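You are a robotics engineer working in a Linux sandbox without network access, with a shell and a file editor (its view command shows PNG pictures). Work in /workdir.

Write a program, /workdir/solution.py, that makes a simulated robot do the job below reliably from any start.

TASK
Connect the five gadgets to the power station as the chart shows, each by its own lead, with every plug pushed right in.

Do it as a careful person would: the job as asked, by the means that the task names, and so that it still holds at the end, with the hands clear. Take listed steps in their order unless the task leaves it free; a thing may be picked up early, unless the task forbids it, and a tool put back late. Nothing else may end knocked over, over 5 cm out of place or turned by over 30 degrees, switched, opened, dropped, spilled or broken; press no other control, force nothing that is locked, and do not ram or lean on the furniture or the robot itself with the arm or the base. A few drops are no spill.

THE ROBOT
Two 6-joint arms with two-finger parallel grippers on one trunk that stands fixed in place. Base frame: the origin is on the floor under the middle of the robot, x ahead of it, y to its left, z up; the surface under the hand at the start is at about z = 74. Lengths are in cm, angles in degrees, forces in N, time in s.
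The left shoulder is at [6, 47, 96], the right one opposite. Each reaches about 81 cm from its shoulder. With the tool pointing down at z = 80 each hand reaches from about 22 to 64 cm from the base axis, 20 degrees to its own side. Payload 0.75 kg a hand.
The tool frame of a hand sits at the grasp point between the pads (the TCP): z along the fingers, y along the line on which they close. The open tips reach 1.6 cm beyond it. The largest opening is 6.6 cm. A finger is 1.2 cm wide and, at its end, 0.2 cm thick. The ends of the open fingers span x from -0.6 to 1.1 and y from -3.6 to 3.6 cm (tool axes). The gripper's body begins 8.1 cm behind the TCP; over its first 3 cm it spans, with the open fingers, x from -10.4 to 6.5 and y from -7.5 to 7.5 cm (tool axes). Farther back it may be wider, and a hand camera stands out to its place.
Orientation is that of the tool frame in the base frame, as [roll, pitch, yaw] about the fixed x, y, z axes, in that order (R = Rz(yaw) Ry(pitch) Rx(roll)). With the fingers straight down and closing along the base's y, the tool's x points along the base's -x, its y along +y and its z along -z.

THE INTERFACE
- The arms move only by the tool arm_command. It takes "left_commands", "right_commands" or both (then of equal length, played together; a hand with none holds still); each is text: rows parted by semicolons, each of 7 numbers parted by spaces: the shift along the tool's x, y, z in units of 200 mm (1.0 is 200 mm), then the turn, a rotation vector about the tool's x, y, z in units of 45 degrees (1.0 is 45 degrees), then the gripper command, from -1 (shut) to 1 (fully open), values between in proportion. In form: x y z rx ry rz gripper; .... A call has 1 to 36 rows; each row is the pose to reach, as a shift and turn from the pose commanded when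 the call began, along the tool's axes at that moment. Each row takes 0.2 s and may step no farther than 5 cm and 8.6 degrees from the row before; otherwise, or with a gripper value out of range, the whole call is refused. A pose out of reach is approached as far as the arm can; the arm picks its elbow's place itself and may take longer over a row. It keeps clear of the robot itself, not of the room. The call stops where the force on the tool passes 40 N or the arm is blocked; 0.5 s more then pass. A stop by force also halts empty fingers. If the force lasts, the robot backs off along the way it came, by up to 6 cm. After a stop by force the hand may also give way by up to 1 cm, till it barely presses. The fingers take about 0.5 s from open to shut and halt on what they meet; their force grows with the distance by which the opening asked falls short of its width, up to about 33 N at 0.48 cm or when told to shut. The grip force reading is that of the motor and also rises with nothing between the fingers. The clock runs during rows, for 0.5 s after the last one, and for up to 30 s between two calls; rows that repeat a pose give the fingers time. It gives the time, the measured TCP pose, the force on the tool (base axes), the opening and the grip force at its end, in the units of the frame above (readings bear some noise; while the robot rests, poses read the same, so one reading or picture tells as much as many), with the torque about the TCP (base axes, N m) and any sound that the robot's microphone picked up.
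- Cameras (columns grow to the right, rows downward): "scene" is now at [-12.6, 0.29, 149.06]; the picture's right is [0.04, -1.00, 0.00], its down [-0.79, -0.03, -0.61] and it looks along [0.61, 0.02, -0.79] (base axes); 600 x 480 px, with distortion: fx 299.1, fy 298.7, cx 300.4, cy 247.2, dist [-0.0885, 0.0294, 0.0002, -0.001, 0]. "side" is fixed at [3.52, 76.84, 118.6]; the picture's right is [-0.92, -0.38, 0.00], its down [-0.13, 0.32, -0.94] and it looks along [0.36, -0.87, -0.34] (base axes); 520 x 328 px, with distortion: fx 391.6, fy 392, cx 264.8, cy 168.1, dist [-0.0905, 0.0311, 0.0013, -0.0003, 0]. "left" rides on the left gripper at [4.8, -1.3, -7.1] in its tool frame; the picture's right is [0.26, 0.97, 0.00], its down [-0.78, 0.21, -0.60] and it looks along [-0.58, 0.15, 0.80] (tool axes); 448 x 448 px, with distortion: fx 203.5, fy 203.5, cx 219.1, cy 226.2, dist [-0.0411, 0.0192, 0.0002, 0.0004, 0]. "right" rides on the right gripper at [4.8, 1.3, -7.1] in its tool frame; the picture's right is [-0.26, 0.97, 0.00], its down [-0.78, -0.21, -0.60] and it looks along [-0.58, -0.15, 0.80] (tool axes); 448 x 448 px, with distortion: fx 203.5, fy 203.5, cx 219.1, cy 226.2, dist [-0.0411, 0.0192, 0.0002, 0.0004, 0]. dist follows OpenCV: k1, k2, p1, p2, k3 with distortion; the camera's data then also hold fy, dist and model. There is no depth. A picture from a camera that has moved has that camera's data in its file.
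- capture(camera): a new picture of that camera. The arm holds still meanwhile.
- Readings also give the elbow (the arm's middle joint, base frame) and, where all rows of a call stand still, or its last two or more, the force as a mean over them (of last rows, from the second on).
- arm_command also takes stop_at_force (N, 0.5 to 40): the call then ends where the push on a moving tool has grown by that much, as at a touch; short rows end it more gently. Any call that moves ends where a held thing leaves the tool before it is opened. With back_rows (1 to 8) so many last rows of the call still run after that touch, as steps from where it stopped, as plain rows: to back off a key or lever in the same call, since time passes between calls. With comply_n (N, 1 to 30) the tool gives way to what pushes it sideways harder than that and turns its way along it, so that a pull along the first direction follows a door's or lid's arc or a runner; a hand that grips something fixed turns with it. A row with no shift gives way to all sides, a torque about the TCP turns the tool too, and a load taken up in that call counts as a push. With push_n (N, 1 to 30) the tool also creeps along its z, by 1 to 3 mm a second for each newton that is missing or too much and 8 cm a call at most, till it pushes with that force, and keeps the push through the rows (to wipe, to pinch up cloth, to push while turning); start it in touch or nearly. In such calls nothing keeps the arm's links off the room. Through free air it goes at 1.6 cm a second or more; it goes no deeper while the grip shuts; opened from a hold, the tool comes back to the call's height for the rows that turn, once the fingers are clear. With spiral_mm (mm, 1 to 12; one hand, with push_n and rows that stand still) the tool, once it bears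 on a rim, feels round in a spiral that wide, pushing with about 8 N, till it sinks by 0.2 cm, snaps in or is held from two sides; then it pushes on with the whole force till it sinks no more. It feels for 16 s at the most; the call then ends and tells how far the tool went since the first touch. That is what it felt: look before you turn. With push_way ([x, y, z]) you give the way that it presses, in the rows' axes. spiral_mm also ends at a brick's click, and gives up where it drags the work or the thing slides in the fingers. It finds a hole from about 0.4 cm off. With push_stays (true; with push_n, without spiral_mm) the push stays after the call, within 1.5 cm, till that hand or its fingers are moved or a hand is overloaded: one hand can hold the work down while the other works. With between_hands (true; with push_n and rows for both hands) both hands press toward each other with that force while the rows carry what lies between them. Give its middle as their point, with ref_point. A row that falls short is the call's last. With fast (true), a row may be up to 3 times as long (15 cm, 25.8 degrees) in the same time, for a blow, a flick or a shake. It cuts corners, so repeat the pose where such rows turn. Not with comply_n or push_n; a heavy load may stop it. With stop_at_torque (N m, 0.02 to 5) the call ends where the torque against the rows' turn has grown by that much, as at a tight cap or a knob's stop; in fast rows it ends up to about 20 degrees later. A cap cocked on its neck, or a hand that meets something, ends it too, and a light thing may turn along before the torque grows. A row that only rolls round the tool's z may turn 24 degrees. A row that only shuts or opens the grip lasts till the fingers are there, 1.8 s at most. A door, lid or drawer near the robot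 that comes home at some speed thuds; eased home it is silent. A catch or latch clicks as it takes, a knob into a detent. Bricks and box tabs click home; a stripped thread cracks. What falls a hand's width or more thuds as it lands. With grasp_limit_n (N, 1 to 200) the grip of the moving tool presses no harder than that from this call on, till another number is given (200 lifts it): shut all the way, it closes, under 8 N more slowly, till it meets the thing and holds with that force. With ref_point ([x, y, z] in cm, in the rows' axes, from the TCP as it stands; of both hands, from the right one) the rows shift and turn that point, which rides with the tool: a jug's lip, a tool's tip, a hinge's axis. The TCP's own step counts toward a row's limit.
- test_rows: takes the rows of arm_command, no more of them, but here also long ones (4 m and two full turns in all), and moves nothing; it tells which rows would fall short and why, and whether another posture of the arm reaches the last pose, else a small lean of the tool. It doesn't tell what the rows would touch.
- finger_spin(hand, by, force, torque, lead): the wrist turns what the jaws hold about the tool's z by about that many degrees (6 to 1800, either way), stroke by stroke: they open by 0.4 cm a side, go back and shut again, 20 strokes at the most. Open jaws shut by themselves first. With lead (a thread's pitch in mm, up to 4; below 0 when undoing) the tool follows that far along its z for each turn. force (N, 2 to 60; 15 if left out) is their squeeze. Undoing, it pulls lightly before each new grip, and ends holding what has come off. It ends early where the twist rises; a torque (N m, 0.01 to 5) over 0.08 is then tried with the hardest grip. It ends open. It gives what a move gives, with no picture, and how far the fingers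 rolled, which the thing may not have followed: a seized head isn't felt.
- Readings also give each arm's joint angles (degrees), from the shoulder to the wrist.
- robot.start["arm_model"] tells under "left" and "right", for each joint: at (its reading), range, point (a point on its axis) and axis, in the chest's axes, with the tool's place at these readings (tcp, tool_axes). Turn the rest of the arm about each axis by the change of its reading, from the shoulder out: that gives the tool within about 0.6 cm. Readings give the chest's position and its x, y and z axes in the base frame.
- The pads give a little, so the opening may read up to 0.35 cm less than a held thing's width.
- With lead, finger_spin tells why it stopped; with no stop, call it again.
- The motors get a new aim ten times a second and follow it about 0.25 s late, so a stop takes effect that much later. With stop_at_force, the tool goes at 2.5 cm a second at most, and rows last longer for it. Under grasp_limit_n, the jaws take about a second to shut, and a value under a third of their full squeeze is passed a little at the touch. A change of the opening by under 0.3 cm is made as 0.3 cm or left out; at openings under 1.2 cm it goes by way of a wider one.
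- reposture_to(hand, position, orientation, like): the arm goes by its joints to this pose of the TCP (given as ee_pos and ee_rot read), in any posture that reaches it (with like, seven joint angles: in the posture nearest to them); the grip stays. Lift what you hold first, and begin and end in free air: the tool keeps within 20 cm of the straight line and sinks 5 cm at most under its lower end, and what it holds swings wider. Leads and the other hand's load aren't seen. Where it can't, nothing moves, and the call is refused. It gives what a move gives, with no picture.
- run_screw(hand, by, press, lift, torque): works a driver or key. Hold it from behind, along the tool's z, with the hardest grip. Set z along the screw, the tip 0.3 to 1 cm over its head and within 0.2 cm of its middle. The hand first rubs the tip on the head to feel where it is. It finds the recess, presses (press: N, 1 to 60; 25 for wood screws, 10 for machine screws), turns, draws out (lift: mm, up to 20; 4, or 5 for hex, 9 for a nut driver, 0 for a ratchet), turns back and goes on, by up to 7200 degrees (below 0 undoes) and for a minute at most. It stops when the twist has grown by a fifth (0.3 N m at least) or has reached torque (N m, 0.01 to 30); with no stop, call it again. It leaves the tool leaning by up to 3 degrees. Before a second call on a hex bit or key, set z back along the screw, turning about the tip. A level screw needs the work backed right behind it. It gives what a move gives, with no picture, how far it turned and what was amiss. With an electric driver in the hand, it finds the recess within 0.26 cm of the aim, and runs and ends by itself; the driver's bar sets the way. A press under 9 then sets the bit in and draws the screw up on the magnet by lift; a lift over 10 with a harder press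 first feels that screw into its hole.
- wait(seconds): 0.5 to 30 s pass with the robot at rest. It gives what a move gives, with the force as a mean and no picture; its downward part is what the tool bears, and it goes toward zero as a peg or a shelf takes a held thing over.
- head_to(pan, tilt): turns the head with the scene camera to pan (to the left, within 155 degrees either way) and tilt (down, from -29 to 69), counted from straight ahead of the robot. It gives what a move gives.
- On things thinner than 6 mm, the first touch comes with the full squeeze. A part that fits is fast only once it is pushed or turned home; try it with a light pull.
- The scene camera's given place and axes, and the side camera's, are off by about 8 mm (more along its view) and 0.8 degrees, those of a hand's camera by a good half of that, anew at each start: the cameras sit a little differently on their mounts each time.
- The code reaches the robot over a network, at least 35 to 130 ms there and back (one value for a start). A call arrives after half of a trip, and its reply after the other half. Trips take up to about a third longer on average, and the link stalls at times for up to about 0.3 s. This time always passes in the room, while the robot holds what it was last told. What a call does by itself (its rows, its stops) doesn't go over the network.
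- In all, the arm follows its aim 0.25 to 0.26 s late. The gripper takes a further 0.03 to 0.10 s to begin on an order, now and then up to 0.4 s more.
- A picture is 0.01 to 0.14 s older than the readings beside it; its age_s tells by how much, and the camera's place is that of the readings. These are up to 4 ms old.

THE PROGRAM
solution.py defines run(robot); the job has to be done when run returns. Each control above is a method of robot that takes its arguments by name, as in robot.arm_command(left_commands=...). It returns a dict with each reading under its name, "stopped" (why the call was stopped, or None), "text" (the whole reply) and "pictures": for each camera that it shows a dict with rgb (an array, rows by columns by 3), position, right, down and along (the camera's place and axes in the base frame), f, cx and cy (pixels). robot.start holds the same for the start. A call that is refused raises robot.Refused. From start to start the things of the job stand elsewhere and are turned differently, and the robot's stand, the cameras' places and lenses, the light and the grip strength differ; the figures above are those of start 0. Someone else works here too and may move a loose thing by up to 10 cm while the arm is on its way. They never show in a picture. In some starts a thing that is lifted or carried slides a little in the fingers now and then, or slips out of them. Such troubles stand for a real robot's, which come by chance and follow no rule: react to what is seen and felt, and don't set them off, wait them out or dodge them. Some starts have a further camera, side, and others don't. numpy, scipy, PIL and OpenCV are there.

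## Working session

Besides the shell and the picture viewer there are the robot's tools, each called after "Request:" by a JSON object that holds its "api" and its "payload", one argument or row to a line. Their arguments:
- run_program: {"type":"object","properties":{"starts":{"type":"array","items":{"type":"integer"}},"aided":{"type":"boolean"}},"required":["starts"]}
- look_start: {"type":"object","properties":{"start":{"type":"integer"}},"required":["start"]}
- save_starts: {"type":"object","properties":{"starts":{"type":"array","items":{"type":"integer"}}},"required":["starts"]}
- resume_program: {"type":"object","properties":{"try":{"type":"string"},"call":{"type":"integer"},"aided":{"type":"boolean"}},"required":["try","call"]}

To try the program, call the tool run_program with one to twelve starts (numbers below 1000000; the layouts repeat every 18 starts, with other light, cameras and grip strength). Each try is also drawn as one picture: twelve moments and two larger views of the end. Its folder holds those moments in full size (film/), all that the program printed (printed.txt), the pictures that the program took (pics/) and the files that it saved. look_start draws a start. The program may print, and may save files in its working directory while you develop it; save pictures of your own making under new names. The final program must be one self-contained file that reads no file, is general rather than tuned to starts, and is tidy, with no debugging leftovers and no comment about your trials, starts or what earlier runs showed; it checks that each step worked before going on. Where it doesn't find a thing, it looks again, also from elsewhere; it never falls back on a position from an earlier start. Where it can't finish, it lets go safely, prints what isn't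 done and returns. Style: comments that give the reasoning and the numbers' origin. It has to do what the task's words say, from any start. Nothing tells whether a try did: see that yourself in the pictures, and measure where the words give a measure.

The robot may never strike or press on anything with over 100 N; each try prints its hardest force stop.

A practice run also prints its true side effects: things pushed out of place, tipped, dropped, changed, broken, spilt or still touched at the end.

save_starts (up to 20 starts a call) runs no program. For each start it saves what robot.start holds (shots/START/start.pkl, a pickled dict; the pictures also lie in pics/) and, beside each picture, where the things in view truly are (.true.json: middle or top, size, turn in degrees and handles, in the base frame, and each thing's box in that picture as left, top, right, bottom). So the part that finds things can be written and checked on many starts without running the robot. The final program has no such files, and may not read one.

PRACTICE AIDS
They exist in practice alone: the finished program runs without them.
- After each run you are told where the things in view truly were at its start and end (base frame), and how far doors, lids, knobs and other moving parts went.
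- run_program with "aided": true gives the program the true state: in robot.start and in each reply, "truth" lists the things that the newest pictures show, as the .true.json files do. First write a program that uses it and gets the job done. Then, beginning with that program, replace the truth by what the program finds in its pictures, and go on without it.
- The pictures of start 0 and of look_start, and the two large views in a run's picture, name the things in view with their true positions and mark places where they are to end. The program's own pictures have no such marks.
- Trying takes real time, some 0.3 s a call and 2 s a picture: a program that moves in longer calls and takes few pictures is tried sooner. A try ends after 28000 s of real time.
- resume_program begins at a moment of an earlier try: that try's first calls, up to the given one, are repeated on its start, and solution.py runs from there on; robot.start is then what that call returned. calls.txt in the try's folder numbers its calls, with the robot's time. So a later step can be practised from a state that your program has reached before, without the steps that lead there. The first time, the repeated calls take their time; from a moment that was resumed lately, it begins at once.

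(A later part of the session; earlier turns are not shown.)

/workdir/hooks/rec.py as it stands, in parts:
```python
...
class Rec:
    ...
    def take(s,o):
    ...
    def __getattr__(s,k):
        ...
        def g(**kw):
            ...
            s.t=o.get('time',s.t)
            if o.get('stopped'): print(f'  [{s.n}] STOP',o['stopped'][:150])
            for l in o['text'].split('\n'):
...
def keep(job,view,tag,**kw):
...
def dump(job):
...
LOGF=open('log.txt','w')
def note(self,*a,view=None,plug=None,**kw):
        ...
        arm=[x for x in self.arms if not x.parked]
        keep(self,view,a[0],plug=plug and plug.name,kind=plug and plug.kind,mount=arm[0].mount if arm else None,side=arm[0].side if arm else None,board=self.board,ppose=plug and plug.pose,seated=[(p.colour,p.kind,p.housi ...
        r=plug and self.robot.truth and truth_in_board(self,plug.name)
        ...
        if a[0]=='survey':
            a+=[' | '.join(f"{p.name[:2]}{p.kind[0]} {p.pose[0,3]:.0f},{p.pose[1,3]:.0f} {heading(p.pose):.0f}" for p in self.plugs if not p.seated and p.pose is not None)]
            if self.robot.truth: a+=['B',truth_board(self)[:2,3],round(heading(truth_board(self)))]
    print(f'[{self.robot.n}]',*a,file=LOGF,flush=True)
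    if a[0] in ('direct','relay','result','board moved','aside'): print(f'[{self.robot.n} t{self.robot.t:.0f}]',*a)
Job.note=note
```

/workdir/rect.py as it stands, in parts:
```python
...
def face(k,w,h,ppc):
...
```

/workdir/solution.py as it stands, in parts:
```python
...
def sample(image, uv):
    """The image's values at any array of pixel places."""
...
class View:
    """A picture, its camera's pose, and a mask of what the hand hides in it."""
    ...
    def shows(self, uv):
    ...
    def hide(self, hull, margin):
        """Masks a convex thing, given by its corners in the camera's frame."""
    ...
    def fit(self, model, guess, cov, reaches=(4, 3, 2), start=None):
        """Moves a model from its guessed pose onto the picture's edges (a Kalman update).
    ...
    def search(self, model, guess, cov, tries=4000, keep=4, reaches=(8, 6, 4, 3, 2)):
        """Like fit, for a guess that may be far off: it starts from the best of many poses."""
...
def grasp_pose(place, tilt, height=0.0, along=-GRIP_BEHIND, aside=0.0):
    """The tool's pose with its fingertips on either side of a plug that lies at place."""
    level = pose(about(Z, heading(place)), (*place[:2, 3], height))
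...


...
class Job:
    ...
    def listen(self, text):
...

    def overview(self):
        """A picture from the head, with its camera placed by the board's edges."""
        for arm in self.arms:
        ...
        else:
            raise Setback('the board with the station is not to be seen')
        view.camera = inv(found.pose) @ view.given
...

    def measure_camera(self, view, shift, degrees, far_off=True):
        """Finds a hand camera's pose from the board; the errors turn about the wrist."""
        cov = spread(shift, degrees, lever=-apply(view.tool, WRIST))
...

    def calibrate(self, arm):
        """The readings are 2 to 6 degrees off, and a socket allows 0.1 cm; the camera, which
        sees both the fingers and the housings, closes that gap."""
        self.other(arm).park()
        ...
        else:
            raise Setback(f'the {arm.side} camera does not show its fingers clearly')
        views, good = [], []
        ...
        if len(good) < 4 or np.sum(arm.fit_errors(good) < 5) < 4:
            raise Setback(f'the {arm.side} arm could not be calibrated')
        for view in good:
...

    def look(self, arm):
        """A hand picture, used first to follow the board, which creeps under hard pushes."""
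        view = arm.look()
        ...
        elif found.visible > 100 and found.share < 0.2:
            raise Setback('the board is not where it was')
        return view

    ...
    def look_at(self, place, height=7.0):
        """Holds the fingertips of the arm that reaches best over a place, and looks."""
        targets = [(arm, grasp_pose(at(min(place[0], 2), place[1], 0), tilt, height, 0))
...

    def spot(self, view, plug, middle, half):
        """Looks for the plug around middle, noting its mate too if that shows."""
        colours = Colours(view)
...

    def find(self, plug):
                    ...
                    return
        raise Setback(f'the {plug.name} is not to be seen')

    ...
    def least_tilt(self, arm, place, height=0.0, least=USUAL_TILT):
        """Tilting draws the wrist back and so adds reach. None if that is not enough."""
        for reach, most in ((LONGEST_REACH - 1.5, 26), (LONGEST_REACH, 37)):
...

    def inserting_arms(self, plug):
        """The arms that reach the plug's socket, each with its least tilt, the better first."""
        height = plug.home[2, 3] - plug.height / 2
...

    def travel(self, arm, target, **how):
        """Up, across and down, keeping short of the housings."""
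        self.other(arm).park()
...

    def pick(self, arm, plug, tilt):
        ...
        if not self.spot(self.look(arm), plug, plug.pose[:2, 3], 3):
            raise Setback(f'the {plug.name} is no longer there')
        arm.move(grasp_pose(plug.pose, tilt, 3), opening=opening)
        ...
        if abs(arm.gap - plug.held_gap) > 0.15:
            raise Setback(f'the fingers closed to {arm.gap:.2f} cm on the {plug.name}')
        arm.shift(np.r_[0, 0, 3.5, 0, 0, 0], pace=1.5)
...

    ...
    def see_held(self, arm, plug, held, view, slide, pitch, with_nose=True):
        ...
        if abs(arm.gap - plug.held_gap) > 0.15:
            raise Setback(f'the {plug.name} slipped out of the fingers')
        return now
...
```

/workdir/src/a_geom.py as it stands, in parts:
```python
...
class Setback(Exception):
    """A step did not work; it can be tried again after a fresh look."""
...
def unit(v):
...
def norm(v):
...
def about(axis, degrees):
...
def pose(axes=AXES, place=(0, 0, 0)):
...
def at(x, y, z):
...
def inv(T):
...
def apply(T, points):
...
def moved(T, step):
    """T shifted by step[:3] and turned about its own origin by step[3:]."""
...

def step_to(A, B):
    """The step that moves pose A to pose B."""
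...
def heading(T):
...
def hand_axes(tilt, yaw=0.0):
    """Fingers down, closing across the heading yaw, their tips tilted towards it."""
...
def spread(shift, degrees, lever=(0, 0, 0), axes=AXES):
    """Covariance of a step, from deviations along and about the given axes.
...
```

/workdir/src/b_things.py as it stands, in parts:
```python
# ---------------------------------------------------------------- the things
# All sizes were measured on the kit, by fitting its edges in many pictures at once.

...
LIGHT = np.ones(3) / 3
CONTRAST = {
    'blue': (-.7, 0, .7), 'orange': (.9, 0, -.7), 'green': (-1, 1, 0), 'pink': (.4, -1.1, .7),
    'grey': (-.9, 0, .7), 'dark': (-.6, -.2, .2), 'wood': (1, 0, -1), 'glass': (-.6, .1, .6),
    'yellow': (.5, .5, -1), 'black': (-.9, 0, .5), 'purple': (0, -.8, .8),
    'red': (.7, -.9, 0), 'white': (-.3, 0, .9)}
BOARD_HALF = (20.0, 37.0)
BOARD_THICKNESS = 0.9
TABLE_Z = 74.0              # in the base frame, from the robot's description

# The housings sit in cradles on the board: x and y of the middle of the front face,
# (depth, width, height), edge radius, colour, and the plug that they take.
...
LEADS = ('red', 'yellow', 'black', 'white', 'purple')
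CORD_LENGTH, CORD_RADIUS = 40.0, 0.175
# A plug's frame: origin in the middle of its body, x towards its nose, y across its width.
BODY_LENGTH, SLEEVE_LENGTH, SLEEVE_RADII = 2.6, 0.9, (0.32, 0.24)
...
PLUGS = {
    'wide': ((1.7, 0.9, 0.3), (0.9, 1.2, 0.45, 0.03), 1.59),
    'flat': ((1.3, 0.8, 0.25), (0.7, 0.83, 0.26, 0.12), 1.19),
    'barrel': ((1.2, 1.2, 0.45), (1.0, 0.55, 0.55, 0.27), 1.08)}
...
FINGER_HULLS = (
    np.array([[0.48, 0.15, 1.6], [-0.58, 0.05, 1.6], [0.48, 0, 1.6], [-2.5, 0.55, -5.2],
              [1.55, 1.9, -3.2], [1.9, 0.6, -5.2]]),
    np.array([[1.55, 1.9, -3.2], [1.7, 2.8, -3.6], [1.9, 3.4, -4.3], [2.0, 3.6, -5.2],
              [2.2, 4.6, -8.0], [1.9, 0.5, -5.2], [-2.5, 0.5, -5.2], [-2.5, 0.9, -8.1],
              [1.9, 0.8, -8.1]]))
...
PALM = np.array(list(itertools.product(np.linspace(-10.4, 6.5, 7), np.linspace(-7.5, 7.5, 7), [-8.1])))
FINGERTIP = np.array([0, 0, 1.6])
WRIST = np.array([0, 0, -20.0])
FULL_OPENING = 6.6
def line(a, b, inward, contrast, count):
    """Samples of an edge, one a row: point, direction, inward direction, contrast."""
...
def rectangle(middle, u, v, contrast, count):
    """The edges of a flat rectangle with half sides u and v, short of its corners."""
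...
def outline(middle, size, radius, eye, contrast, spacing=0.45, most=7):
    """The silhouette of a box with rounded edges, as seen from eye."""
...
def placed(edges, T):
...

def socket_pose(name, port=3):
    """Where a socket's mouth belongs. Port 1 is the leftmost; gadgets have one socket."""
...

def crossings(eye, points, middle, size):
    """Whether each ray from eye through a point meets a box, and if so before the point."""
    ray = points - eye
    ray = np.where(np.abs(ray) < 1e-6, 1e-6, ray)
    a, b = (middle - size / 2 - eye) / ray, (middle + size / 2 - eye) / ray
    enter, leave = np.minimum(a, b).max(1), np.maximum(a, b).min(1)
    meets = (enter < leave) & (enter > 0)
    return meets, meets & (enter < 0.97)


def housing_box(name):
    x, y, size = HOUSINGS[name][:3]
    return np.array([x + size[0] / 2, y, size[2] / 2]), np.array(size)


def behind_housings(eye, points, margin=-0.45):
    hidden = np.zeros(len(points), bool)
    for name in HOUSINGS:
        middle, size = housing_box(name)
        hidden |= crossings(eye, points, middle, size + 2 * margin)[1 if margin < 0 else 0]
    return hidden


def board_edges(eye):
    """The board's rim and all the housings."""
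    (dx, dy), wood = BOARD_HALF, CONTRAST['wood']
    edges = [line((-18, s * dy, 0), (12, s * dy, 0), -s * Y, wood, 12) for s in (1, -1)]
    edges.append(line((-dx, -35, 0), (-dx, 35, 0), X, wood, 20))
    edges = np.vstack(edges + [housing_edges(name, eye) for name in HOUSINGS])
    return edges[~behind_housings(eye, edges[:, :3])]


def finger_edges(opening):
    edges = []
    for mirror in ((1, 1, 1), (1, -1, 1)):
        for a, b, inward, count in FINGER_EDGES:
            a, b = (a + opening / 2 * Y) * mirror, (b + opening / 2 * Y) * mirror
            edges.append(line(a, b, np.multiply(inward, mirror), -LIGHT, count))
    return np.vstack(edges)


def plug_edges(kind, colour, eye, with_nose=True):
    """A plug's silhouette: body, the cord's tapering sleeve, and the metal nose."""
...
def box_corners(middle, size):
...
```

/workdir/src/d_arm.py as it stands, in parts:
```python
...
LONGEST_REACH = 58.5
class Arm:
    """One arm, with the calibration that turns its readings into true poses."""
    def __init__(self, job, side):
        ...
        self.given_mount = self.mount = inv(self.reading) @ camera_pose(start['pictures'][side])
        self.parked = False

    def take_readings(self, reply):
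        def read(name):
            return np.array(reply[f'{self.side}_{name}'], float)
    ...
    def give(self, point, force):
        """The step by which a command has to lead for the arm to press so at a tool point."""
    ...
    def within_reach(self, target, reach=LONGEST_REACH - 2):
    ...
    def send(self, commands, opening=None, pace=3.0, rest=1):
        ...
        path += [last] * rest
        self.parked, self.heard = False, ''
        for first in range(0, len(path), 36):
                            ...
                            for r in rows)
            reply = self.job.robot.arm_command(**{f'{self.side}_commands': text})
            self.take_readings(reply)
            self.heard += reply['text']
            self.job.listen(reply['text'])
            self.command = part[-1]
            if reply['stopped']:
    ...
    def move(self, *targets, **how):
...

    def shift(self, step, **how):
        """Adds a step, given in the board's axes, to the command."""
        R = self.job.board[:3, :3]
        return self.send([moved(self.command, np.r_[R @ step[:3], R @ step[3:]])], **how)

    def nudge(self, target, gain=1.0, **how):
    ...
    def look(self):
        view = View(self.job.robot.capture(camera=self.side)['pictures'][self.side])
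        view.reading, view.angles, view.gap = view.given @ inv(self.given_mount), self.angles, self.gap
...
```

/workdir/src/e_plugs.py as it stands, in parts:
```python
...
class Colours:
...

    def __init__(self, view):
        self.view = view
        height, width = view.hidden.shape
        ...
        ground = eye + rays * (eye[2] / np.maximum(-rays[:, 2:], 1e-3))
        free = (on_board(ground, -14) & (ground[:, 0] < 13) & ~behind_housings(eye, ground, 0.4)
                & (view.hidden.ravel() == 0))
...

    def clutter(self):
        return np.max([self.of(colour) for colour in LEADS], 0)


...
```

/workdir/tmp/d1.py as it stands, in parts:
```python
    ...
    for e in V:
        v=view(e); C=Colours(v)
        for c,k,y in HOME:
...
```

View /workdir/tmp/a.png

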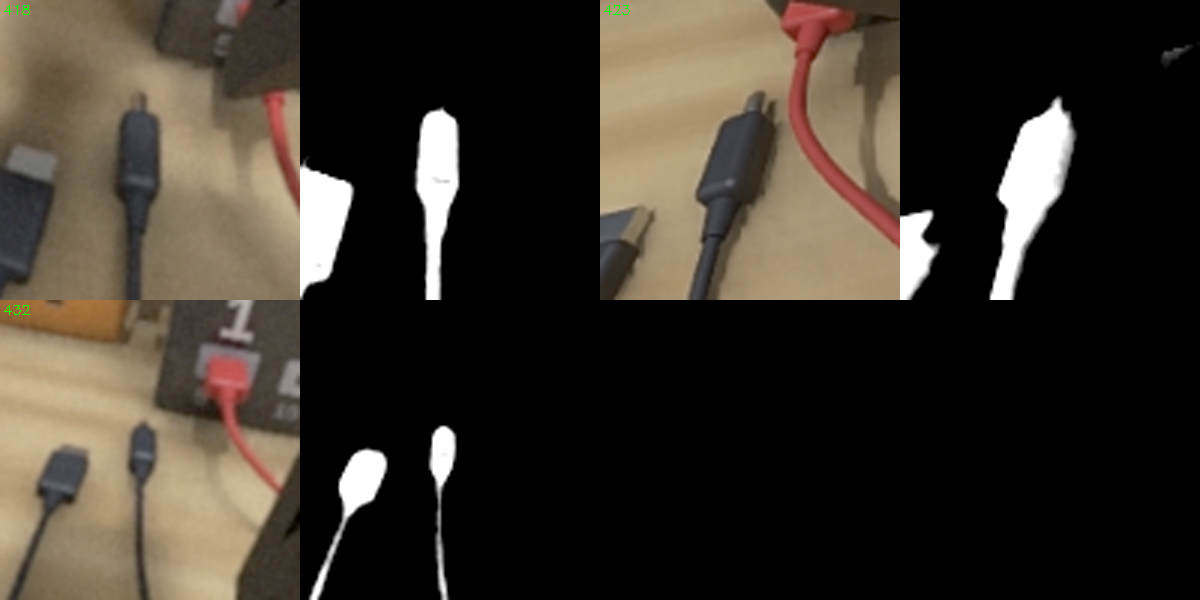

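```bash
cd /workdir && cp -r src tmp/src_016 && python3 - <<'E'
s=open('src/b_things.py').read()
a=s.index('# The housings sit in cradles'); b=s.index("LEADS = ")
s=s[:a]+'''# The housings stand in cradles that are open to the front: x and y of the middle of the
# front face, (depth, width, height), edge radius, colour, and the plug that they take.
HOUSINGS = {
    'station': (7.95, 3.0, (11.0, 21.0, 8.45), 0.49, 'dark', 'wide'),
    'speaker': (13.35, 30.55, (5.5, 9.0, 7.52), 0.75, 'blue', 'flat'),
    'clock': (14.35, 20.05, (4.5, 7.78, 7.52), 0.63, 'orange', 'flat'),
    'fan': (12.85, -12.95, (6.0, 6.63, 4.58), 0.69, 'green', 'barrel'),
    'night light': (12.25, -22.45, (6.6, 6.66, 4.69), 0.61, 'pink', 'barrel'),
    'battery': (8.85, -31.95, (10.0, 6.86, 4.08), 0.72, 'grey', 'flat')}
TOPS = {'fan': 10.2, 'night light': 9.2}    # with the head and the dome on them
PORT_PITCH, PORT_Z, SOCKET_Z = 3.8, 3.2, 2.2

'''+s[b:]
a=s.index('def socket_pose'); b=s.index('def finger_edges')
s=s[:a]+'''def crossings(eye, points, middle, size):
    """Whether each ray from eye through a point meets a box, and if so before the point."""
    ray = points - eye
    ray = np.where(np.abs(ray) < 1e-6, 1e-6, ray)
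    a, b = (middle - size / 2 - eye) / ray, (middle + size / 2 - eye) / ray
    enter, leave = np.minimum(a, b).max(1), np.maximum(a, b).min(1)
    meets = (enter < leave) & (enter > 0)
    return meets, meets & (enter < 0.97)


class Housing:
    """The station or a gadget. Its frame has its origin at the foot of its front face."""

    def __init__(self, name):
        x, y, size, self.radius, self.colour, self.kind = HOUSINGS[name]
        self.name, self.pose, self.size = name, at(x, y, 0), np.array(size)
        self.middle, self.top = self.size * (0.5, 0, 0.5), TOPS.get(name, size[2])

    def mouth(self, port=3):
        """A socket's place. Port 1 is the leftmost; a gadget's one socket is in the middle."""
        return np.array([0, (3 - port) * PORT_PITCH, PORT_Z if self.kind == 'wide' else SOCKET_Z])

    def edges(self, eye):
        edges = [outline(self.middle, self.size, self.radius, eye, CONTRAST[self.colour],
                         most=14 if self.kind == 'wide' else 7)]
        if self.name == 'clock':        # its display
            edges.append(rectangle(5.4 * Z, 3.156 * Y, 1.532 * Z, CONTRAST['glass'], 5))
        if norm(eye) > 50:              # from so far, a socket is no more than a pixel or two
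            return np.vstack(edges)
        if self.kind == 'wide':         # each port is a dark hole in a light frame
            for port in range(1, 6):
                edges += [rectangle(self.mouth(port), 1.305 * Y, 0.853 * Z, 0.7 * LIGHT, 4),
                          rectangle(self.mouth(port), 0.655 * Y, 0.26 * Z, -0.7 * LIGHT, 3)]
        elif self.kind == 'flat':
            edges.append(rectangle(self.mouth(), 0.433 * Y, 0.153 * Z, -0.7 * LIGHT, 3))
        else:
            rim = np.array([about(X, a) @ Y for a in range(0, 360, 30)])
            edges.append(np.c_[self.mouth() + 0.282 * rim, np.cross(rim, X), -rim,
                               np.tile(-0.7 * LIGHT, (len(rim), 1))])
        return np.vstack(edges)


class Kit:
    """The board with the housings on it."""

    def __init__(self):
        self.housings = [Housing(name) for name in HOUSINGS]
        self.station, *self.gadgets = self.housings

    def hides(self, eye, points, margin=-0.45):
        """Which points lie behind a housing, or with a margin above zero, near its outline."""
        hidden = np.zeros(len(points), bool)
        for housing in self.housings:
            local = inv(housing.pose)
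            hidden |= crossings(apply(local, eye), apply(local, points), housing.middle,
                                housing.size + 2 * margin)[1 if margin < 0 else 0]
        return hidden

    def edges(self, eye):
        (dx, dy), wood = BOARD_HALF, CONTRAST['wood']
        edges = [line((-18, s * dy, 0), (12, s * dy, 0), -s * Y, wood, 12) for s in (1, -1)]
        edges.append(line((-dx, -35, 0), (-dx, 35, 0), X, wood, 20))
        edges += [placed(h.edges(apply(inv(h.pose), eye)), h.pose) for h in self.housings]
        edges = np.vstack(edges)
        return edges[~self.hides(eye, edges[:, :3])]

    def clear_of(self, tool, opening):
        """Whether a hand keeps 0.4 cm off every housing."""
        fingers = np.vstack(FINGER_HULLS) + opening / 2 * Y
        hand = np.vstack([PALM, fingers, fingers * (1, -1, 1)])
        for housing in self.housings:
            points = apply(inv(housing.pose) @ tool, hand)
            over = np.all(np.abs(points - housing.middle)[:, :2] < housing.size[:2] / 2 + 0.4, 1)
            if np.any(points[over, 2] < housing.top + 0.4):
                return False
        return True


'''+s[b:]
open('src/b_things.py','w').write(s)
s=open('src/e_plugs.py').read()
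s=s.replace("def __init__(self, view):\n        self.view = view","def __init__(self, view, kit):\n        self.view = view").replace("~behind_housings(eye, ground, 0.4)","~kit.hides(eye, ground, 0.4)")
s=s.replace('''    def clutter(self):
        return np.max([self.of(colour) for colour in LEADS], 0)
''','''    def all_but(self, colour):
        return np.max([self.of(other) for other in LEADS if other != colour], 0)
''')
open('src/e_plugs.py','w').write(s)
s=open('src/d_arm.py').read()
s=s.replace("        self.parked = False\n\n    def take","        self.parked = False\n        self.plug = self.held = None    # what it holds, and that plug's pose in the tool's frame\n\n    def take")
s=s.replace("self.parked, self.heard = False, ''","self.parked = False")
s=s.replace('''            reply = self.job.robot.arm_command(**{f'{self.side}_commands': text})
            self.take_readings(reply)
            self.heard += reply['text']
            self.job.listen(reply['text'])
''','''            reply = self.job.call('arm_command', **{f'{self.side}_commands': text})
            self.take_readings(reply)
''')
s=s.replace("View(self.job.robot.capture(camera=self.side)['pictures'][self.side])","self.job.picture(self.side)")
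s=s.replace('''    def shift(self, step, **how):
        """Adds a step, given in the board's axes, to the command."""
        R = self.job.board[:3, :3]
        return self.send([moved(self.command, np.r_[R @ step[:3], R @ step[3:]])], **how)
''','''    def stepped(self, command, step):
        """A command with a step added that is given in the board's axes."""
        R = self.job.board[:3, :3]
        return moved(command, np.r_[R @ step[:3], R @ step[3:]])

    def shift(self, step, **how):
        return self.send([self.stepped(self.command, step)], **how)
''')
open('src/d_arm.py','w').write(s)
s=open('src/a_geom.py').read()
s=s.replace('''def step_to(A, B):''','''def by(x, y, z):
    """A step that only shifts."""
    return np.array([x, y, z, 0, 0, 0.0])


def step_to(A, B):''')
open('src/a_geom.py','w').write(s)
E
cat > src/f_plug.py <<'E'

class Plug:
    def __init__(self, colour, housing, port=3):
        self.colour, self.kind, self.housing, self.port = colour, housing.kind, housing, port
        self.name = f'{colour} {"wide" if self.kind == "wide" else "small"} plug'
        (self.width, self.height, _), self.nose, self.held_gap = PLUGS[self.kind]
        self.tip = (BODY_LENGTH / 2 + self.nose[0]) * X
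        self.pose = None        # where it was last seen
        self.state = 'loose'    # or 'started', with its nose in its socket, or 'home'
        self.on_edge = False
        self.mate = None        # the lead's other end
        self.setbacks = 0

    @property
    def socket(self):
        return self.housing.pose @ at(*self.housing.mouth(self.port))

    @property
    def home(self):
        return self.socket @ at(-BODY_LENGTH / 2, 0, 0)

    def edges(self, with_nose=True):
        return lambda eye: plug_edges(self.kind, self.colour, eye, with_nose)

    def socket_edges(self, eye):
        """Its housing's edges in its socket's frame."""
        mouth = self.housing.mouth(self.port)
        return placed(self.housing.edges(eye + mouth), at(*-mouth))

    def hide_in(self, view, place, margin=2):
        """Masks the plug at that place, with the first of its cord."""
        relative = inv(view.camera) @ place
        for middle, size in ((0 * X, (BODY_LENGTH, self.width, self.height)),
                             (self.tip - self.nose[0] / 2 * X, self.nose[:3]),
                             (-2 * X, (1.6, 0.6, 0.6))):
            corners = apply(relative, box_corners(middle, size))
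            if corners[:, 2].min() > 1:
                view.hide(corners, margin)


def cord_course(a, b):
    """Roughly where a cord comes to lie between plugs at poses a and b.

    It is stiff enough to spread into a parabola that bulges towards the robot.
    """
    a, b = (apply(T, -(BODY_LENGTH / 2 + SLEEVE_LENGTH) * X)[:2] for T in (a, b))
    t = np.linspace(0, 1, 60)[:, None]
    for depth in np.arange(20, 0, -0.5):
        course = a + (b - a) * t - 4 * depth * t * (1 - t) * (1, 0)
        if np.linalg.norm(np.diff(course, axis=0), axis=1).sum() < CORD_LENGTH:
            break
    return course


def spine(place):
    """Points along a plug and the first of its cord, which other cords have to keep off."""
    return apply(place, np.outer([-2.4, -1.2, 0, 1.2, 2.2], X))[:, :2]


def distance(points, others):
    if not len(others):
        return np.inf
    return np.linalg.norm(points[:, None] - others[None], axis=-1).min()


def cords_near(colours, plug):
    """Points at which cords show within 6 cm of a lying plug, in that plug's frame."""
    view = colours.view
    hidden = view.hidden.copy()
    plug.hide_in(view, plug.pose, 4)
    others, cells = colours.from_above(colours.all_but(plug.colour), plug.pose[:2, 3], 6, 5)
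    own, _ = colours.from_above(colours.of(plug.colour), plug.pose[:2, 3], 6, 5)
    view.hidden = hidden
    local = apply(inv(level(plug.pose)), cells)[..., :2]
    own *= np.abs(local[..., 1]) > -0.6 - 0.6 * local[..., 0]    # not the cord that leaves it
    return local[np.maximum(others, own) > 0.5]


def level(place, height=0.0):
    return pose(about(Z, heading(place)), (*place[:2, 3], height))

E
cat > src/g_job.py <<'E'

# ------------------------------------------------------------------- the job

CARRY_HEIGHT = 7.5          # of the TCP: the fingertips then pass over plugs that are in
GRIP_BEHIND = 0.25          # fingertips behind the body's middle leave its front in view
USUAL_TILT = 15


def grasp_pose(place, tilt, height=0.0, along=-GRIP_BEHIND):
    """The tool's pose with its fingertips on either side of a plug that lies at place."""
    axes = hand_axes(tilt, heading(place))
    return pose(axes, apply(level(place, height), along * X) - axes @ FINGERTIP)


class Job:
    def __init__(self, robot):
        self.robot, self.kit = robot, Kit()
        self.board = None       # the board's pose in the base frame
        self.drift = spread(0, 0)       # how far it may have slid since it was last seen
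        self.head_error = None
        self.arms = [Arm(self, 'left'), Arm(self, 'right')]
        self.plugs = []
        self.snaps = self.pops = 0      # a plug snaps as it goes home, and pops as it leaves

    def other(self, arm):
        return self.arms[arm is self.arms[0]]

    def call(self, control, **arguments):
        reply = getattr(self.robot, control)(**arguments)
        heard = ' '.join(row for row in reply['text'].splitlines() if row.startswith('heard'))
        self.snaps += heard.count('snap')
        self.pops += heard.count('pop')
        return reply

    def picture(self, camera):
        return View(self.call('capture', camera=camera)['pictures'][camera])

    def note(self, *a, **k):
        pass

    # -- finding the board and calibrating the arms on it

    def overview(self):
        """A picture from the head, with its camera placed by the board's edges."""
        for arm in self.arms:
            arm.park()
        height = TABLE_Z + BOARD_THICKNESS
        for pan, tilt in ((0, 50), (-15, 44), (15, 56)):
            self.call('head_to', pan=pan, tilt=tilt)
            view = self.picture('scene')
            found = None
            if self.board is not None:
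                found = view.search(self.kit.edges, self.head_error @ self.board,
                                    spread(0.5, 0.4), 500, 1, (4, 3, 2))
            if found is None or found.share < 0.5:
                # The board may lie anywhere between the hands' reaches of 22 and 64 cm.
                found = view.search(self.kit.edges, at(41, 0, height),
                                    spread((7, 8, 0.6), (0.7, 0.7, 6)), 40000, 6)
            self.note('overview', found.agreeing, found.visible)
            if found.share > 0.4:
                break
        else:
            raise Setback('the board with the station is not to be seen')
        view.camera = inv(found.pose) @ view.given
        seen = level(found.pose if self.board is None else inv(self.head_error) @ found.pose, height)
        if self.board is None:
            self.board, self.head_error = seen, found.pose @ inv(seen)
        elif norm(step_to(self.board, seen) * (1, 1, 0, 0, 0, 30)) > 0.7:
            self.note('board moved', step_to(self.board, seen))
            self.board, self.drift = seen, spread((0.3, 0.3, 0), (0, 0, 0.5))
        for housing in self.kit.housings:
            self.follow(view, housing)
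        return view

    def follow(self, view, housing):
        """Finds a housing anew if it has left its place, as it does when its lead is pulled."""
        there = view.fit(housing.edges, housing.pose, spread((0.15, 0.15, 0.05), 0.3))
        self.note('housing', housing.name, there.agreeing, there.visible)
        if there.share < 0.55:
            found = view.search(housing.edges, housing.pose, spread((3, 1.5, 0.05), (0.3, 0.3, 8)))
            if found.share > there.share + 0.2:
                housing.pose = level(found.pose)
                self.note('housing moved', housing.name, housing.pose[:2, 3], heading(housing.pose))

    def measure_camera(self, view, shift, degrees, far_off=True):
        """Finds a hand camera's pose from the board; the errors turn about the wrist."""
        cov = spread(shift, degrees, lever=-apply(view.tool, WRIST))
        found = (view.search if far_off else view.fit)(self.kit.edges, np.eye(4), cov)
        view.measured = inv(found.pose) @ view.camera
        return found

    def calibrate(self, arm):
        """The readings are 2 to 6 degrees off, and a socket allows 0.1 cm; the camera, which
        sees both the fingers and the housings, closes that gap."""
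        self.other(arm).park()
        for x, y in ((-9, 22), (-4, 16), (-12, 28)):
            arm.move(pose(hand_axes(0), (x, y * arm.sign, 11)), opening=FULL_OPENING, pace=4)
            pair = [arm.look()]
            arm.set_opening(4.3)
            if arm.fit_mount(pair + [arm.look()]):
                break
        else:
            raise Setback(f'the {arm.side} camera does not show its fingers clearly')
        views, good = [], []
        # x, y, z, tilt and yaw: high up at first, then spread over where the hand will work.
        for x, y, z, tilt, yaw in ((-5, 22, 14, 12, 0), (-4, 10, 11, 22, -8), (-2, 3, 7, 30, 0),
                                   (-8, 14, 7, 25, 25), (2, 19, 5.5, 15, 0), (1, 29, 6, 20, -12),
                                   (-6, 26, 9, 28, -30), (-1, 9, 6, 16, 0)):
            target = pose(hand_axes(tilt, yaw * arm.sign), (x, y * arm.sign, z))
            arm.move(arm.within_reach(target), opening=FULL_OPENING)
            view = arm.look()
            views.append(view)
            found = self.measure_camera(view, *((0.4, 1.2) if len(good) > 1 else (0.8, 3.0)))
            if found.share > 0.4 and found.agreeing > 50:
                good.append(view)
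                arm.fit_errors(good)
        good = []
        for view in views:      # once more, now that the guesses are close
            arm.place_view(view)
            if self.measure_camera(view, 0.2, 0.6, far_off=False).share > 0.4:
                good.append(view)
        if len(good) < 4 or np.sum(arm.fit_errors(good) < 5) < 4:
            raise Setback(f'the {arm.side} arm could not be calibrated')
        for view in good:
            arm.place_view(view)
            view.camera = view.measured
        return good

    def look(self, arm):
        """A hand picture, used first to follow the board, which creeps under hard pushes."""
        view = arm.look()
        self.hide_plugged(view)
        self.drift = self.drift + spread((0.02, 0.02, 0), (0, 0, 0.02))
        cov = self.drift + spread(0.06, 0.25, lever=-view.camera[:3, 3])
        if self.drift[0, 0] > 0.15 ** 2:
            found = view.search(self.kit.edges, np.eye(4), cov, 1000, 2, (5, 3, 2))
        else:
            found = view.fit(self.kit.edges, np.eye(4), cov)
        self.note('board', found.agreeing, found.visible, step_to(np.eye(4), found.pose) * (1, 1, 1, 57, 57, 57))
        if found.agreeing > 40 and found.share > 0.35:
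            gain = self.drift @ np.linalg.inv(cov)
            step = gain @ step_to(np.eye(4), found.pose)
            self.board = self.board @ moved(np.eye(4), step * (1, 1, 0, 0, 0, 1))
            self.drift = self.drift - gain @ (cov - found.cov) @ gain.T
        elif found.visible > 100 and found.share < 0.2:
            raise Setback('the board is not where it was')
        arm.place_view(view)
        return view

    def hide_plugged(self, view):
        for plug in self.plugs:
            if plug.state != 'loose':
                plug.hide_in(view, plug.home, 3)

    # -- finding plugs

    def survey(self):
        """Rough places of the loose plugs from the head. Returns all likely ones by colour."""
        view = self.overview()
        self.hide_plugged(view)
        colours, places = Colours(view, self.kit), {}
        for colour in LEADS:
            loose = [p for p in self.plugs if p.colour == colour and p.state == 'loose']
            if not loose:
                continue
            patches = spot_plugs(colours, colour, [p.kind for p in loose], (-5, 0), 45)
            places[colour] = [p[0].pose[:2, 3] for p in patches if p[0].score > 0.35]
            for plug, sighting in match(loose, patches, 0.45, 0.3):
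                plug.pose = sighting.pose
        self.note('survey', view=view)
        return places

    def look_at(self, place, height=7.0):
        """Holds the fingertips of the arm that reaches best over a place, and looks."""
        targets = [(arm, grasp_pose(at(min(place[0], 2), place[1], 0), tilt, height, 0))
                   for tilt in (15, 25) for arm in self.arms]
        arm, target = min(targets, key=lambda t: max(t[0].stretch(t[1]), LONGEST_REACH - 3)
                          - 0.5 * (not t[0].parked))
        self.travel(arm, arm.within_reach(target), opening=FULL_OPENING)
        return self.look(arm)

    def spot(self, view, plug, middle, half):
        """Looks for the plug around middle, noting its mate too if that shows."""
        self.hide_plugged(view)
        colours = Colours(view, self.kit)
        ends = [p for p in (plug, plug.mate) if p.state == 'loose']
        patches = spot_plugs(colours, plug.colour, [p.kind for p in ends], middle, half)
        for patch in patches:
            self.note('patch', [(s.kind, s.on_edge, round(float(s.score), 2)) for s in patch], patch[0].pose[:3, 3], heading(patch[0].pose))
        found = dict(match(ends, patches, 0.55, 0.15))
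        for end, sighting in found.items():
            end.pose, end.on_edge = sighting.pose, sighting.on_edge
        self.note('spot', view=view, plug=plug)
        return colours if plug in found else None

    def find(self, plug):
        """Looks where the plug was, then where the head sees its colour, then everywhere."""
        def places():
            if plug.pose is not None:
                yield plug.pose[:2, 3]
            yield from self.survey()[plug.colour]
            yield from itertools.product((0, -11), (30, 15, 0, -15, -30))

        looked = []
        for place in places():
            if all(norm(np.subtract(place, p)) > 3 for p in looked):
                looked.append(place)
                if self.spot(self.look_at(place), plug, place, 10):
                    return
        raise Setback(f'the {plug.name} is not to be seen')

    # -- taking and leaving a plug

    def least_tilt(self, arm, place, height=0.0, least=USUAL_TILT):
        """Tilting draws the wrist back and so adds reach. None if that is not enough."""
        for reach, most in ((LONGEST_REACH - 1.5, 26), (LONGEST_REACH, 37)):
            for tilt in [*range(least, most + 1), *range(least - 1, 4, -1)]:
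                tool = grasp_pose(place, tilt, height)
                if arm.stretch(tool) <= reach and (height or self.kit.clear_of(tool, 3)):
                    return tilt
        return None

    def inserting_arms(self, plug):
        """The arms that reach the plug's socket, each with its least tilt, the better first."""
        height = plug.home[2, 3] - plug.height / 2
        tilts = [(self.least_tilt(arm, plug.home, height), arm) for arm in self.arms]
        return sorted([t for t in tilts if t[0]], key=lambda t: t[0])

    def travel(self, arm, target, **how):
        """Up, across and down, keeping short of the housings."""
        self.other(arm).park()
        way = []
        for T in [target] if arm.parked else [arm.tool(), target]:
            way.append(at(0, 0, max(CARRY_HEIGHT - T[2, 3], 0)) @ T)
        if len(way) == 2 and abs(way[0][1, 3] - way[1][1, 3]) > 4:
            way[1:1] = [at(min(2 - T[0, 3], 0), 0, 0) @ T for T in way]
        arm.move(*way, target, **how)

    def hover(self, arm, plug, tilt):
        """Looks at the plug from just above it. Returns the cords that lie near it."""
        self.travel(arm, grasp_pose(plug.pose, tilt, 4.5), opening=FULL_OPENING)
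        colours = self.spot(self.look(arm), plug, plug.pose[:2, 3], 3)
        if not colours:
            raise Setback(f'the {plug.name} is no longer there')
        cords = cords_near(colours, plug)
        self.note('cords', plug.name, int(np.sum(np.all(np.abs(cords) < (2.6, plug.width / 2 + 0.9), 1))), distance(np.outer([-2.4, -1.2, 0, 1.2, 2.2], (1, 0)), cords))
        return cords

    def grip(self, arm, plug, tilt, along=-GRIP_BEHIND):
        """Takes the plug by its sides and finds its pose in the hand."""
        arm.move(grasp_pose(plug.pose, tilt, 3, along), opening=plug.width + 1.2)
        arm.nudge(grasp_pose(plug.pose, tilt, 2, along))
        view = arm.look()
        found = view.fit(plug.edges(), plug.pose, lying_spread(plug.pose, 0.15, 3))
        self.note('low', found.agreeing, found.visible, step_to(plug.pose, found.pose) * (1, 1, 1, 57, 57, 57), view=view, plug=plug)
        if found.share < 0.35:
            raise Setback(f'the {plug.name} is no longer there')
        plug.pose = found.pose
        for height in (0.9, 0.3, 0.05, 0.05):
            arm.nudge(grasp_pose(plug.pose, tilt, height, along))
        arm.set_opening(0, rest=4)
        if abs(arm.gap - plug.held_gap) > 0.15:
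            raise Setback(f'the fingers closed to {arm.gap:.2f} cm on the {plug.name}')
        # One picture gives no depth, but a plug that is still on the board has a known height.
        view = arm.look()
        arm.hide_fingers(view, [-arm.sign])     # the other finger is behind the plug
        middle = apply(view.tool, apply(inv(view.tool), plug.pose[:3, 3]) * (1, 0, 1))
        across = view.tool[:3, 1]
        ahead = unit(np.cross(across, Z))
        guess = pose(np.c_[ahead, across, np.cross(ahead, across)], (*middle[:2], plug.height / 2))
        found = view.fit(plug.edges(), guess, spread((0.15, 0.04, 0.03), (1, 0.7, 1), axes=guess[:3, :3]))
        arm.plug, arm.held = plug, inv(view.tool) @ found.pose
        self.note('grip', found.agreeing, found.visible, step_to(guess, found.pose) * (1, 1, 1, 57, 57, 57), apply(view.tool, FINGERTIP)[2], arm.gap, view=view, plug=plug, held=arm.held)

    def pick(self, arm, plug, tilt):
        self.hover(arm, plug, tilt)
        self.grip(arm, plug, tilt)
        arm.shift(by(0, 0, 3.5), pace=1.5)
        self.see_held(arm, arm.look(), 0.03, 1.5)

    def see_held(self, arm, view, slide, pitch, with_nose=True):
        plug = arm.plug
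        if abs(arm.gap - plug.held_gap) > 0.15:
            raise Setback(f'the {plug.name} slipped out of the fingers')
        arm.hide_fingers(view, [-arm.sign])
        guess = view.tool @ arm.held
        pads = apply(view.tool, 0.7 * FINGERTIP)
        cov = spread((slide, 0.02, slide), (0.3, pitch, 0.6), guess[:3, 3] - pads, guess[:3, :3])
        found = view.fit(plug.edges(with_nose), guess, cov)
        arm.held = inv(view.tool) @ found.pose
        self.note('held', found.agreeing, found.visible, step_to(guess, found.pose) * (1, 1, 1, 57, 57, 57), view=view, plug=plug, held=arm.held)

    def put_down(self, arm, place):
        def tool_for(height):
            return level(place, height + arm.plug.height / 2) @ inv(arm.held)

        self.travel(arm, tool_for(2.5), pace=2)
        for height in (1.2, 0.4, 0.1):
            arm.nudge(tool_for(height))
        self.release(arm)

    def release(self, arm):
        plug = arm.plug
        plug.pose = arm.tool() @ arm.held
        arm.plug = arm.held = None
        arm.set_opening(plug.width + 1.3)
        arm.shift(by(-0.5, 0, 5.5), pace=2)

    # -- plugging in

    def see_socket(self, arm, socket, cov, far_off=False):
        view, plug = arm.look(), arm.plug
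        self.hide_plugged(view)
        plug.hide_in(view, view.tool @ arm.held)
        cov = cov + spread(0.025, 0.15, lever=socket[:3, 3] - view.camera[:3, 3])
        found = (view.search if far_off else view.fit)(plug.socket_edges, socket, cov)
        self.note('socket', found.agreeing, found.visible, step_to(plug.socket, found.pose) * (1, 1, 1, 57, 57, 57), np.sqrt(np.diag(found.cov)[:3]), view=view, plug=plug, socket=found.pose)
        if found.share < 0.3:
            raise Setback(f'the {plug.housing.name} is not where it was')
        return view, found

    def line_up(self, arm, lift):
        """Brings the plug's tip to the mouth of its socket. Returns the socket's pose."""
        plug = arm.plug
        socket = plug.socket

        def tool_for(short, up=0.0):
            return level(socket, socket[2, 3] + up) @ at(-short - plug.tip[0], 0, 0) @ inv(arm.held)

        if norm((arm.tool() @ arm.held - plug.home)[:3, 3]) > 5:
            self.travel(arm, tool_for(6.5, 3), pace=2)
        else:
            arm.nudge(tool_for(5.5, 1.2), pace=1.5)
        view, found = self.see_socket(arm, socket, self.drift + spread((0.2, 0.2, 0.08), (0.3, 0.3, 1)), True)
        socket = found.pose
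        self.see_held(arm, view, 0.03, 1.5)
        arm.move(tool_for(5.5, 1.2))
        for short in (4.5, 3.5, 2.7, 2, 1.6, 1.3, 1, 0.8, 0.6, 0.45, 0.3, 0.15):
            # Close up, half steps sideways average out the scatter of the motors' aim.
            arm.nudge(tool_for(short, lift), np.array([1, .5, .5, .5, .5, .5]) if short < 3 else 1)
            if short in (4.5, 2.7, 1.6, 1):
                view, found = self.see_socket(arm, socket, found.cov)
                socket = found.pose
                self.see_held(arm, view, 0.01, 0.4, short > 3)
        return at(0, 0, lift) @ socket

    def push(self, arm, socket):
        """Feeds the nose in gently, then presses it home. Tells whether it snapped."""
        plug, snaps = arm.plug, self.snaps

        def miss():
            return socket[:3, 3] - apply(arm.tool() @ arm.held, plug.tip)

        def lead(force):
            return arm.give(arm.held[:3, 3], force * X)

        arm.shift(by(0.2, 0, 0))
        pressing, depth = 0, 0
        for force in (2, 4, 6) + (8,) * 12:
            gone, depth = -miss()[0] - depth, -miss()[0]
            self.note('push', force, miss(), norm(arm.force))
            if (force == pressing and gone < 0.2) or abs(miss()[2]) > 0.3 or self.snaps > snaps:
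                break
            command = arm.stepped(arm.command, lead(force - pressing)
                                  + by(max(gone, 0), *0.5 * miss()[1:]))
            rub = [arm.stepped(command, by(0, 0, z)) for z in (0.25, 0.25, -0.25, -0.25, 0.1)] if force == 4 else []
            pressing = force
            if not arm.send(rub + [command], rest=3):
                break
        steady = arm.command
        for force in (10, 15, 20, 24, 27):
            if self.snaps > snaps or abs(miss()[2]) > 0.35 or depth < 0.1:
                break
            peak = arm.stepped(steady, lead(force))
            if not arm.send([peak] * 3 + [steady], pace=4.9, rest=0) and self.snaps == snaps:
                arm.send([steady])
            depth = -miss()[0]
            self.note('push', force + 8, miss(), norm(arm.force))
        self.drift = self.drift + spread((0.2, 0.1, 0), (0, 0, 0.2))
        if arm.command is not arm.reading:
            arm.shift(-0.75 * lead(pressing), rest=2)
        self.note('result', plug.name, self.snaps > snaps, force + 8, miss())
        return self.snaps > snaps

    def insert(self, arm):
        plug = arm.plug
        for lift in (0, 0.12, -0.12):
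            socket = self.line_up(arm, lift)
            if self.push(arm, socket):
                plug.state = 'home'
                return self.release(arm)
            # A nose that is part way in holds firmly enough to drag the housing along.
            arm.shift(by(-1.6, 0, 0), pace=0.5, rest=3)
            _, found = self.see_socket(arm, socket, spread((0.8, 0.15, 0.08), (0.3, 0.3, 2)), True)
            self.note('backed', found.pose[:3, 3] - socket[:3, 3])
            if socket[0, 3] - found.pose[0, 3] > 0.5:
                plug.state = 'home' if self.push(arm, found.pose @ at(-0.5, 0, 0)) else 'started'
                return self.release(arm)
        raise Setback(f'the {plug.name} did not go into its socket')

    # -- the whole

    def free_place(self, plug, wish, reach, arms, courses=()):
        """A place near the wished one that the arms reach and that no cord comes near."""
        view = self.look_at(wish[:2, 3], 11)
        colours, per_cm = Colours(view, self.kit), 5
        busy, cells = colours.from_above(colours.all_but(plug.colour), wish[:2, 3], reach + 7, per_cm)
        free, _ = colours.from_above(colours.wood.astype(np.float32), wish[:2, 3], reach + 7, per_cm)
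        busy = (busy > 0.35) | ((free < 0.5) & on_board(cells, 0.5))
        room = cv2.distanceTransform((~busy).astype(np.uint8), cv2.DIST_L2, 5) / per_cm
        avoid = np.vstack([*courses, spine(plug.mate.pose)])
        steps, places = np.arange(-reach, reach + 0.1, 0.5), []
        for dx, dy, yaw in itertools.product(steps[::2], steps, range(-45, 46, 15)):
            place = at(dx, dy, 0) @ wish @ pose(about(Z, yaw))
            if np.all(on_board(spine(place), 1.5)) and place[0, 3] > -14:
                clear = min(sample(room, ((spine(place) - cells[0, 0, :2]) * per_cm)[:, ::-1]).min(),
                            distance(spine(place), avoid))
                stretch = max(arm.stretch(grasp_pose(place, 25)) for arm in arms)
                places.append((2 * max(3.2 - clear, 0) ** 2 + 0.02 * abs(yaw) + 0.1 * np.hypot(dx, dy)
                               + 0.3 * max(stretch - 56, 0) + 100 * (stretch > 57.8), clear, place))
        for cost, clear, place in sorted(places, key=lambda p: p[0])[:300]:
            if all(self.least_tilt(arm, place) for arm in arms):
                self.note('room', cost, clear, place[:2, 3], heading(place), view=view)
                return place
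        raise Setback(f'there is no room for the {plug.name}')

    def carry(self, arm, plug, place):
        tilt = max(self.least_tilt(arm, place), self.least_tilt(arm, plug.pose))
        self.note('carry', plug.name, arm.side, tilt, place[:2, 3], heading(place))
        self.pick(arm, plug, tilt)
        self.put_down(arm, place)

    def nearest_arm(self, plug):
        tilts = [(self.least_tilt(arm, plug.pose), arm.stretch(grasp_pose(plug.pose, 15)), arm) for arm in self.arms]
        tilts = [t for t in tilts if t[0]]
        if not tilts:
            raise Setback(f'the {plug.name} is out of reach')
        return min(tilts, key=lambda t: t[1])[2]

    def connect(self, plug):
        self.find(plug)
        options = self.inserting_arms(plug)
        direct = [(self.least_tilt(arm, plug.pose, least=tilt), tilt, arm) for tilt, arm in options]
        direct = [d for d in direct if d[0] and d[0] <= options[0][0] + 10 and (d[0] >= d[1] or d[1] == USUAL_TILT)]
        if direct:
            tilt, _, arm = min(direct, key=lambda d: d[0])
            self.note('direct', plug.name, arm.side, tilt)
            self.pick(arm, plug, tilt)
            self.insert(arm)
        else:
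            giver, taker = self.nearest_arm(plug), options[0][1]
            middle = apply(inv(self.board), (0, 0, 0))[1]
            self.carry(giver, plug, self.free_place(plug, at(-3, middle + 2 * taker.sign, 0), 11, [giver, taker]))

    def let_go(self, arm):
        if arm.parked:
            return
        tool = arm.tool()
        if arm.opening == 0:
            if tool[2, 3] > 2.2 and arm.gap > 0.3:
                back = at(min(-1 - tool[0, 3], 0), 0, 0) @ tool
                arm.move(back, at(0, 0, 2.0 - tool[2, 3]) @ back)
            if arm.plug:
                arm.plug.pose = arm.tool() @ arm.held
            arm.plug = arm.held = None
            arm.set_opening(3)
        arm.rise(CARRY_HEIGHT)
E
cat >> src/e_plugs.py <<'E'


def match(plugs, patches, least, slack):
    """Pairs a lead's plugs with patches: each plug with its sighting, if it has one.

    A sighting may score a little under its patch's best, as the kinds look much alike;
    being near the plug's last place counts too.
    """
    best = [[next(s for s in patch if s.kind == plug.kind) for patch in patches] for plug in plugs]
    gain = np.zeros((len(plugs), len(patches)))
    for i, k in np.ndindex(*gain.shape):
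        seen, last = best[i][k], plugs[i].pose
        if seen.score > max(least, patches[k][0].score - slack):
            gain[i, k] = seen.score - (0.05 if last is None else
                                       0.01 * min(norm((seen.pose - last)[:2, 3]), 10))
    return [(plugs[i], best[i][k]) for i, k in zip(*linear_sum_assignment(-gain)) if gain[i, k]]

E
sed -i 's/CORD_LENGTH, CORD_RADIUS = 40.0, 0.175/CORD_LENGTH = 37.5/' src/b_things.py
python3 - <<'E'
s=open('/workdir/hooks/rec.py').read()
s=s.replace("for p in self.plugs if p.seated]","for p in self.plugs if p.state!='loose']").replace("(p.colour,p.kind,p.housing,p.port)","(p.colour,p.kind,p.housing.name,p.port)").replace("if not p.seated and","if p.state=='loose' and")
s=s.replace("('direct','relay','result','board moved','aside')","('direct','carry','result','board moved','housing moved','backed','slide')").replace("o['stopped'][:150]","o['stopped'][:60]")
s=s.replace("    print(f'[{self.robot.n}]',*a,file=LOGF","    if a[0]=='cords' and a[2]>0: print(f'[{self.robot.n}]',*a)\n    print(f'[{self.robot.n}]',*a,file=LOGF")
s+='''
CK={}
def state(job):
    g=lambda o,ks:{k:getattr(o,k) for k in ks}
    return dict(job=g(job,('board','drift','head_error','snaps','pops')),arms=[g(a,('errors','mount','given_mount','command','opening','parked','model','chest','shoulder','held'))|{'plug':a.plug and a.plug.name} for a in job.arms],
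      housings=[h.pose for h in job.kit.housings],plugs=[{k:v for k,v in p.__dict__.items() if k not in('housing','mate')}|{'housing':p.housing.name} for p in job.plugs])
def checkpoint(job,**kw):
    CK[job.robot.n]=pickle.dumps(state(job)|kw); pickle.dump(CK,open('ck.pkl','wb')); print(f'[{job.robot.n}] CK',kw,file=LOGF,flush=True)
def restore(robot):
    st=pickle.loads(RESUME[1]); robot.start['arm_model']={s:a['model'] for s,a in zip(('left','right'),st['arms'])}
    o=robot.wait(seconds=0.5)
    for k in o:
        if k!='pictures': robot.start[k]=o[k]
    fake=dict(right=(1,0,0),down=(0,1,0),along=(0,0,1),position=(0,0,0)); robot.start['pictures']=dict(left=fake,right=fake)
    job=Job(Rec(robot)); job.robot.n=RESUME[0]+1; job.__dict__.update(st['job']); H={h.name:h for h in job.kit.housings}
    for h,p in zip(job.kit.housings,st['housings']): h.pose=p
    for d in st['plugs']:
        p=Plug(d['colour'],H[d['housing']],d['port']); p.__dict__.update({k:v for k,v in d.items() if k!='housing'}); job.plugs.append(p)
    for p in job.plugs: p.mate=[q for q in job.plugs if q.colour==p.colour and q is not p][0]
    for a,d in zip(job.arms,st['arms']):
        a.__dict__.update(d); a.plug=([p for p in job.plugs if p.name==d['plug']] or [None])[0]
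    return job,st
RESUME=None
'''
open('/workdir/hooks/rec.py','w').write(s)
E
cat > hooks/plan.py <<'E'
CHART=[('red','fan'),('yellow','speaker'),('black','night light'),('white','clock'),('purple','battery')]
def aside(job,plug,x,y,yaw):
    job.find(plug); place=pose(about(Z,yaw),(x,y,0)); arm=job.nearest_arm(plug)
    if not job.least_tilt(arm,place): place=job.free_place(plug,place,8,[arm])
    job.carry(arm,plug,place)
def run(robot):
    t0=time.time(); first=0
    if RESUME: job,st=restore(robot); first=st['step']
    else: job=Job(Rec(robot))
    try:
        if not RESUME:
            v=job.overview(); keep(job,v,'scene')
            for arm in job.arms:
                vs=job.calibrate(arm)
                job.note(arm.side,len(vs),arm.errors,arm.fit_errors(vs))
            H={h.name:h for h in job.kit.housings}
            for k,(c,g) in enumerate(CHART):
                a=Plug(c,H['station'],k+1); b=Plug(c,H[g]); a.mate,b.mate=b,a; job.plugs+=[a,b]
        P={p.name[0]+p.name.split()[1][0]:p for p in job.plugs}
        y=job.board[1,3]
        for step,n in list(enumerate(ORDERS[0 if y<-4.5 else 1 if y<1 else 2].split()))[first:]:
            checkpoint(job,step=step); plug=P[n[:2]]; fails=0; job.survey()
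            for _ in range(5):
                try:
                    if ':' in n: aside(job,plug,*eval(n[3:])); break
                    job.connect(plug)
                    if plug.state!='loose': break
                except Setback as e:
                    print(e); fails+=1
                    for arm in job.arms: job.let_go(arm)
                    if fails==2: break
        job.survey()
    finally:
        dump(job); print('real',round(time.time()-t0),'sim',job.robot.t,'calls',job.robot.n,'home',sum(p.state=='home' for p in job.plugs),'pops',job.pops)
ORDERS=['rs rw ws:4,-27.8,0 ps pw bs bw yw:3,34,0 ys yw ww ws','rs rw ws:4,-27.8,0 ps pw bs:-1,-3,0 bw bs yw:1,18,0 ys yw ww ws','rs rw ws:4,-27.8,0 ps pw ww bs bw ws yw ys']
E
sed -i "s/Colours(v)/Colours(v,Kit())/" tmp/d1.py; python3 build.py rec plan && ./py -c "import sol" && python3 -m pyflakes solution.py 2>/dev/null | head
```

```text
(no output)
```

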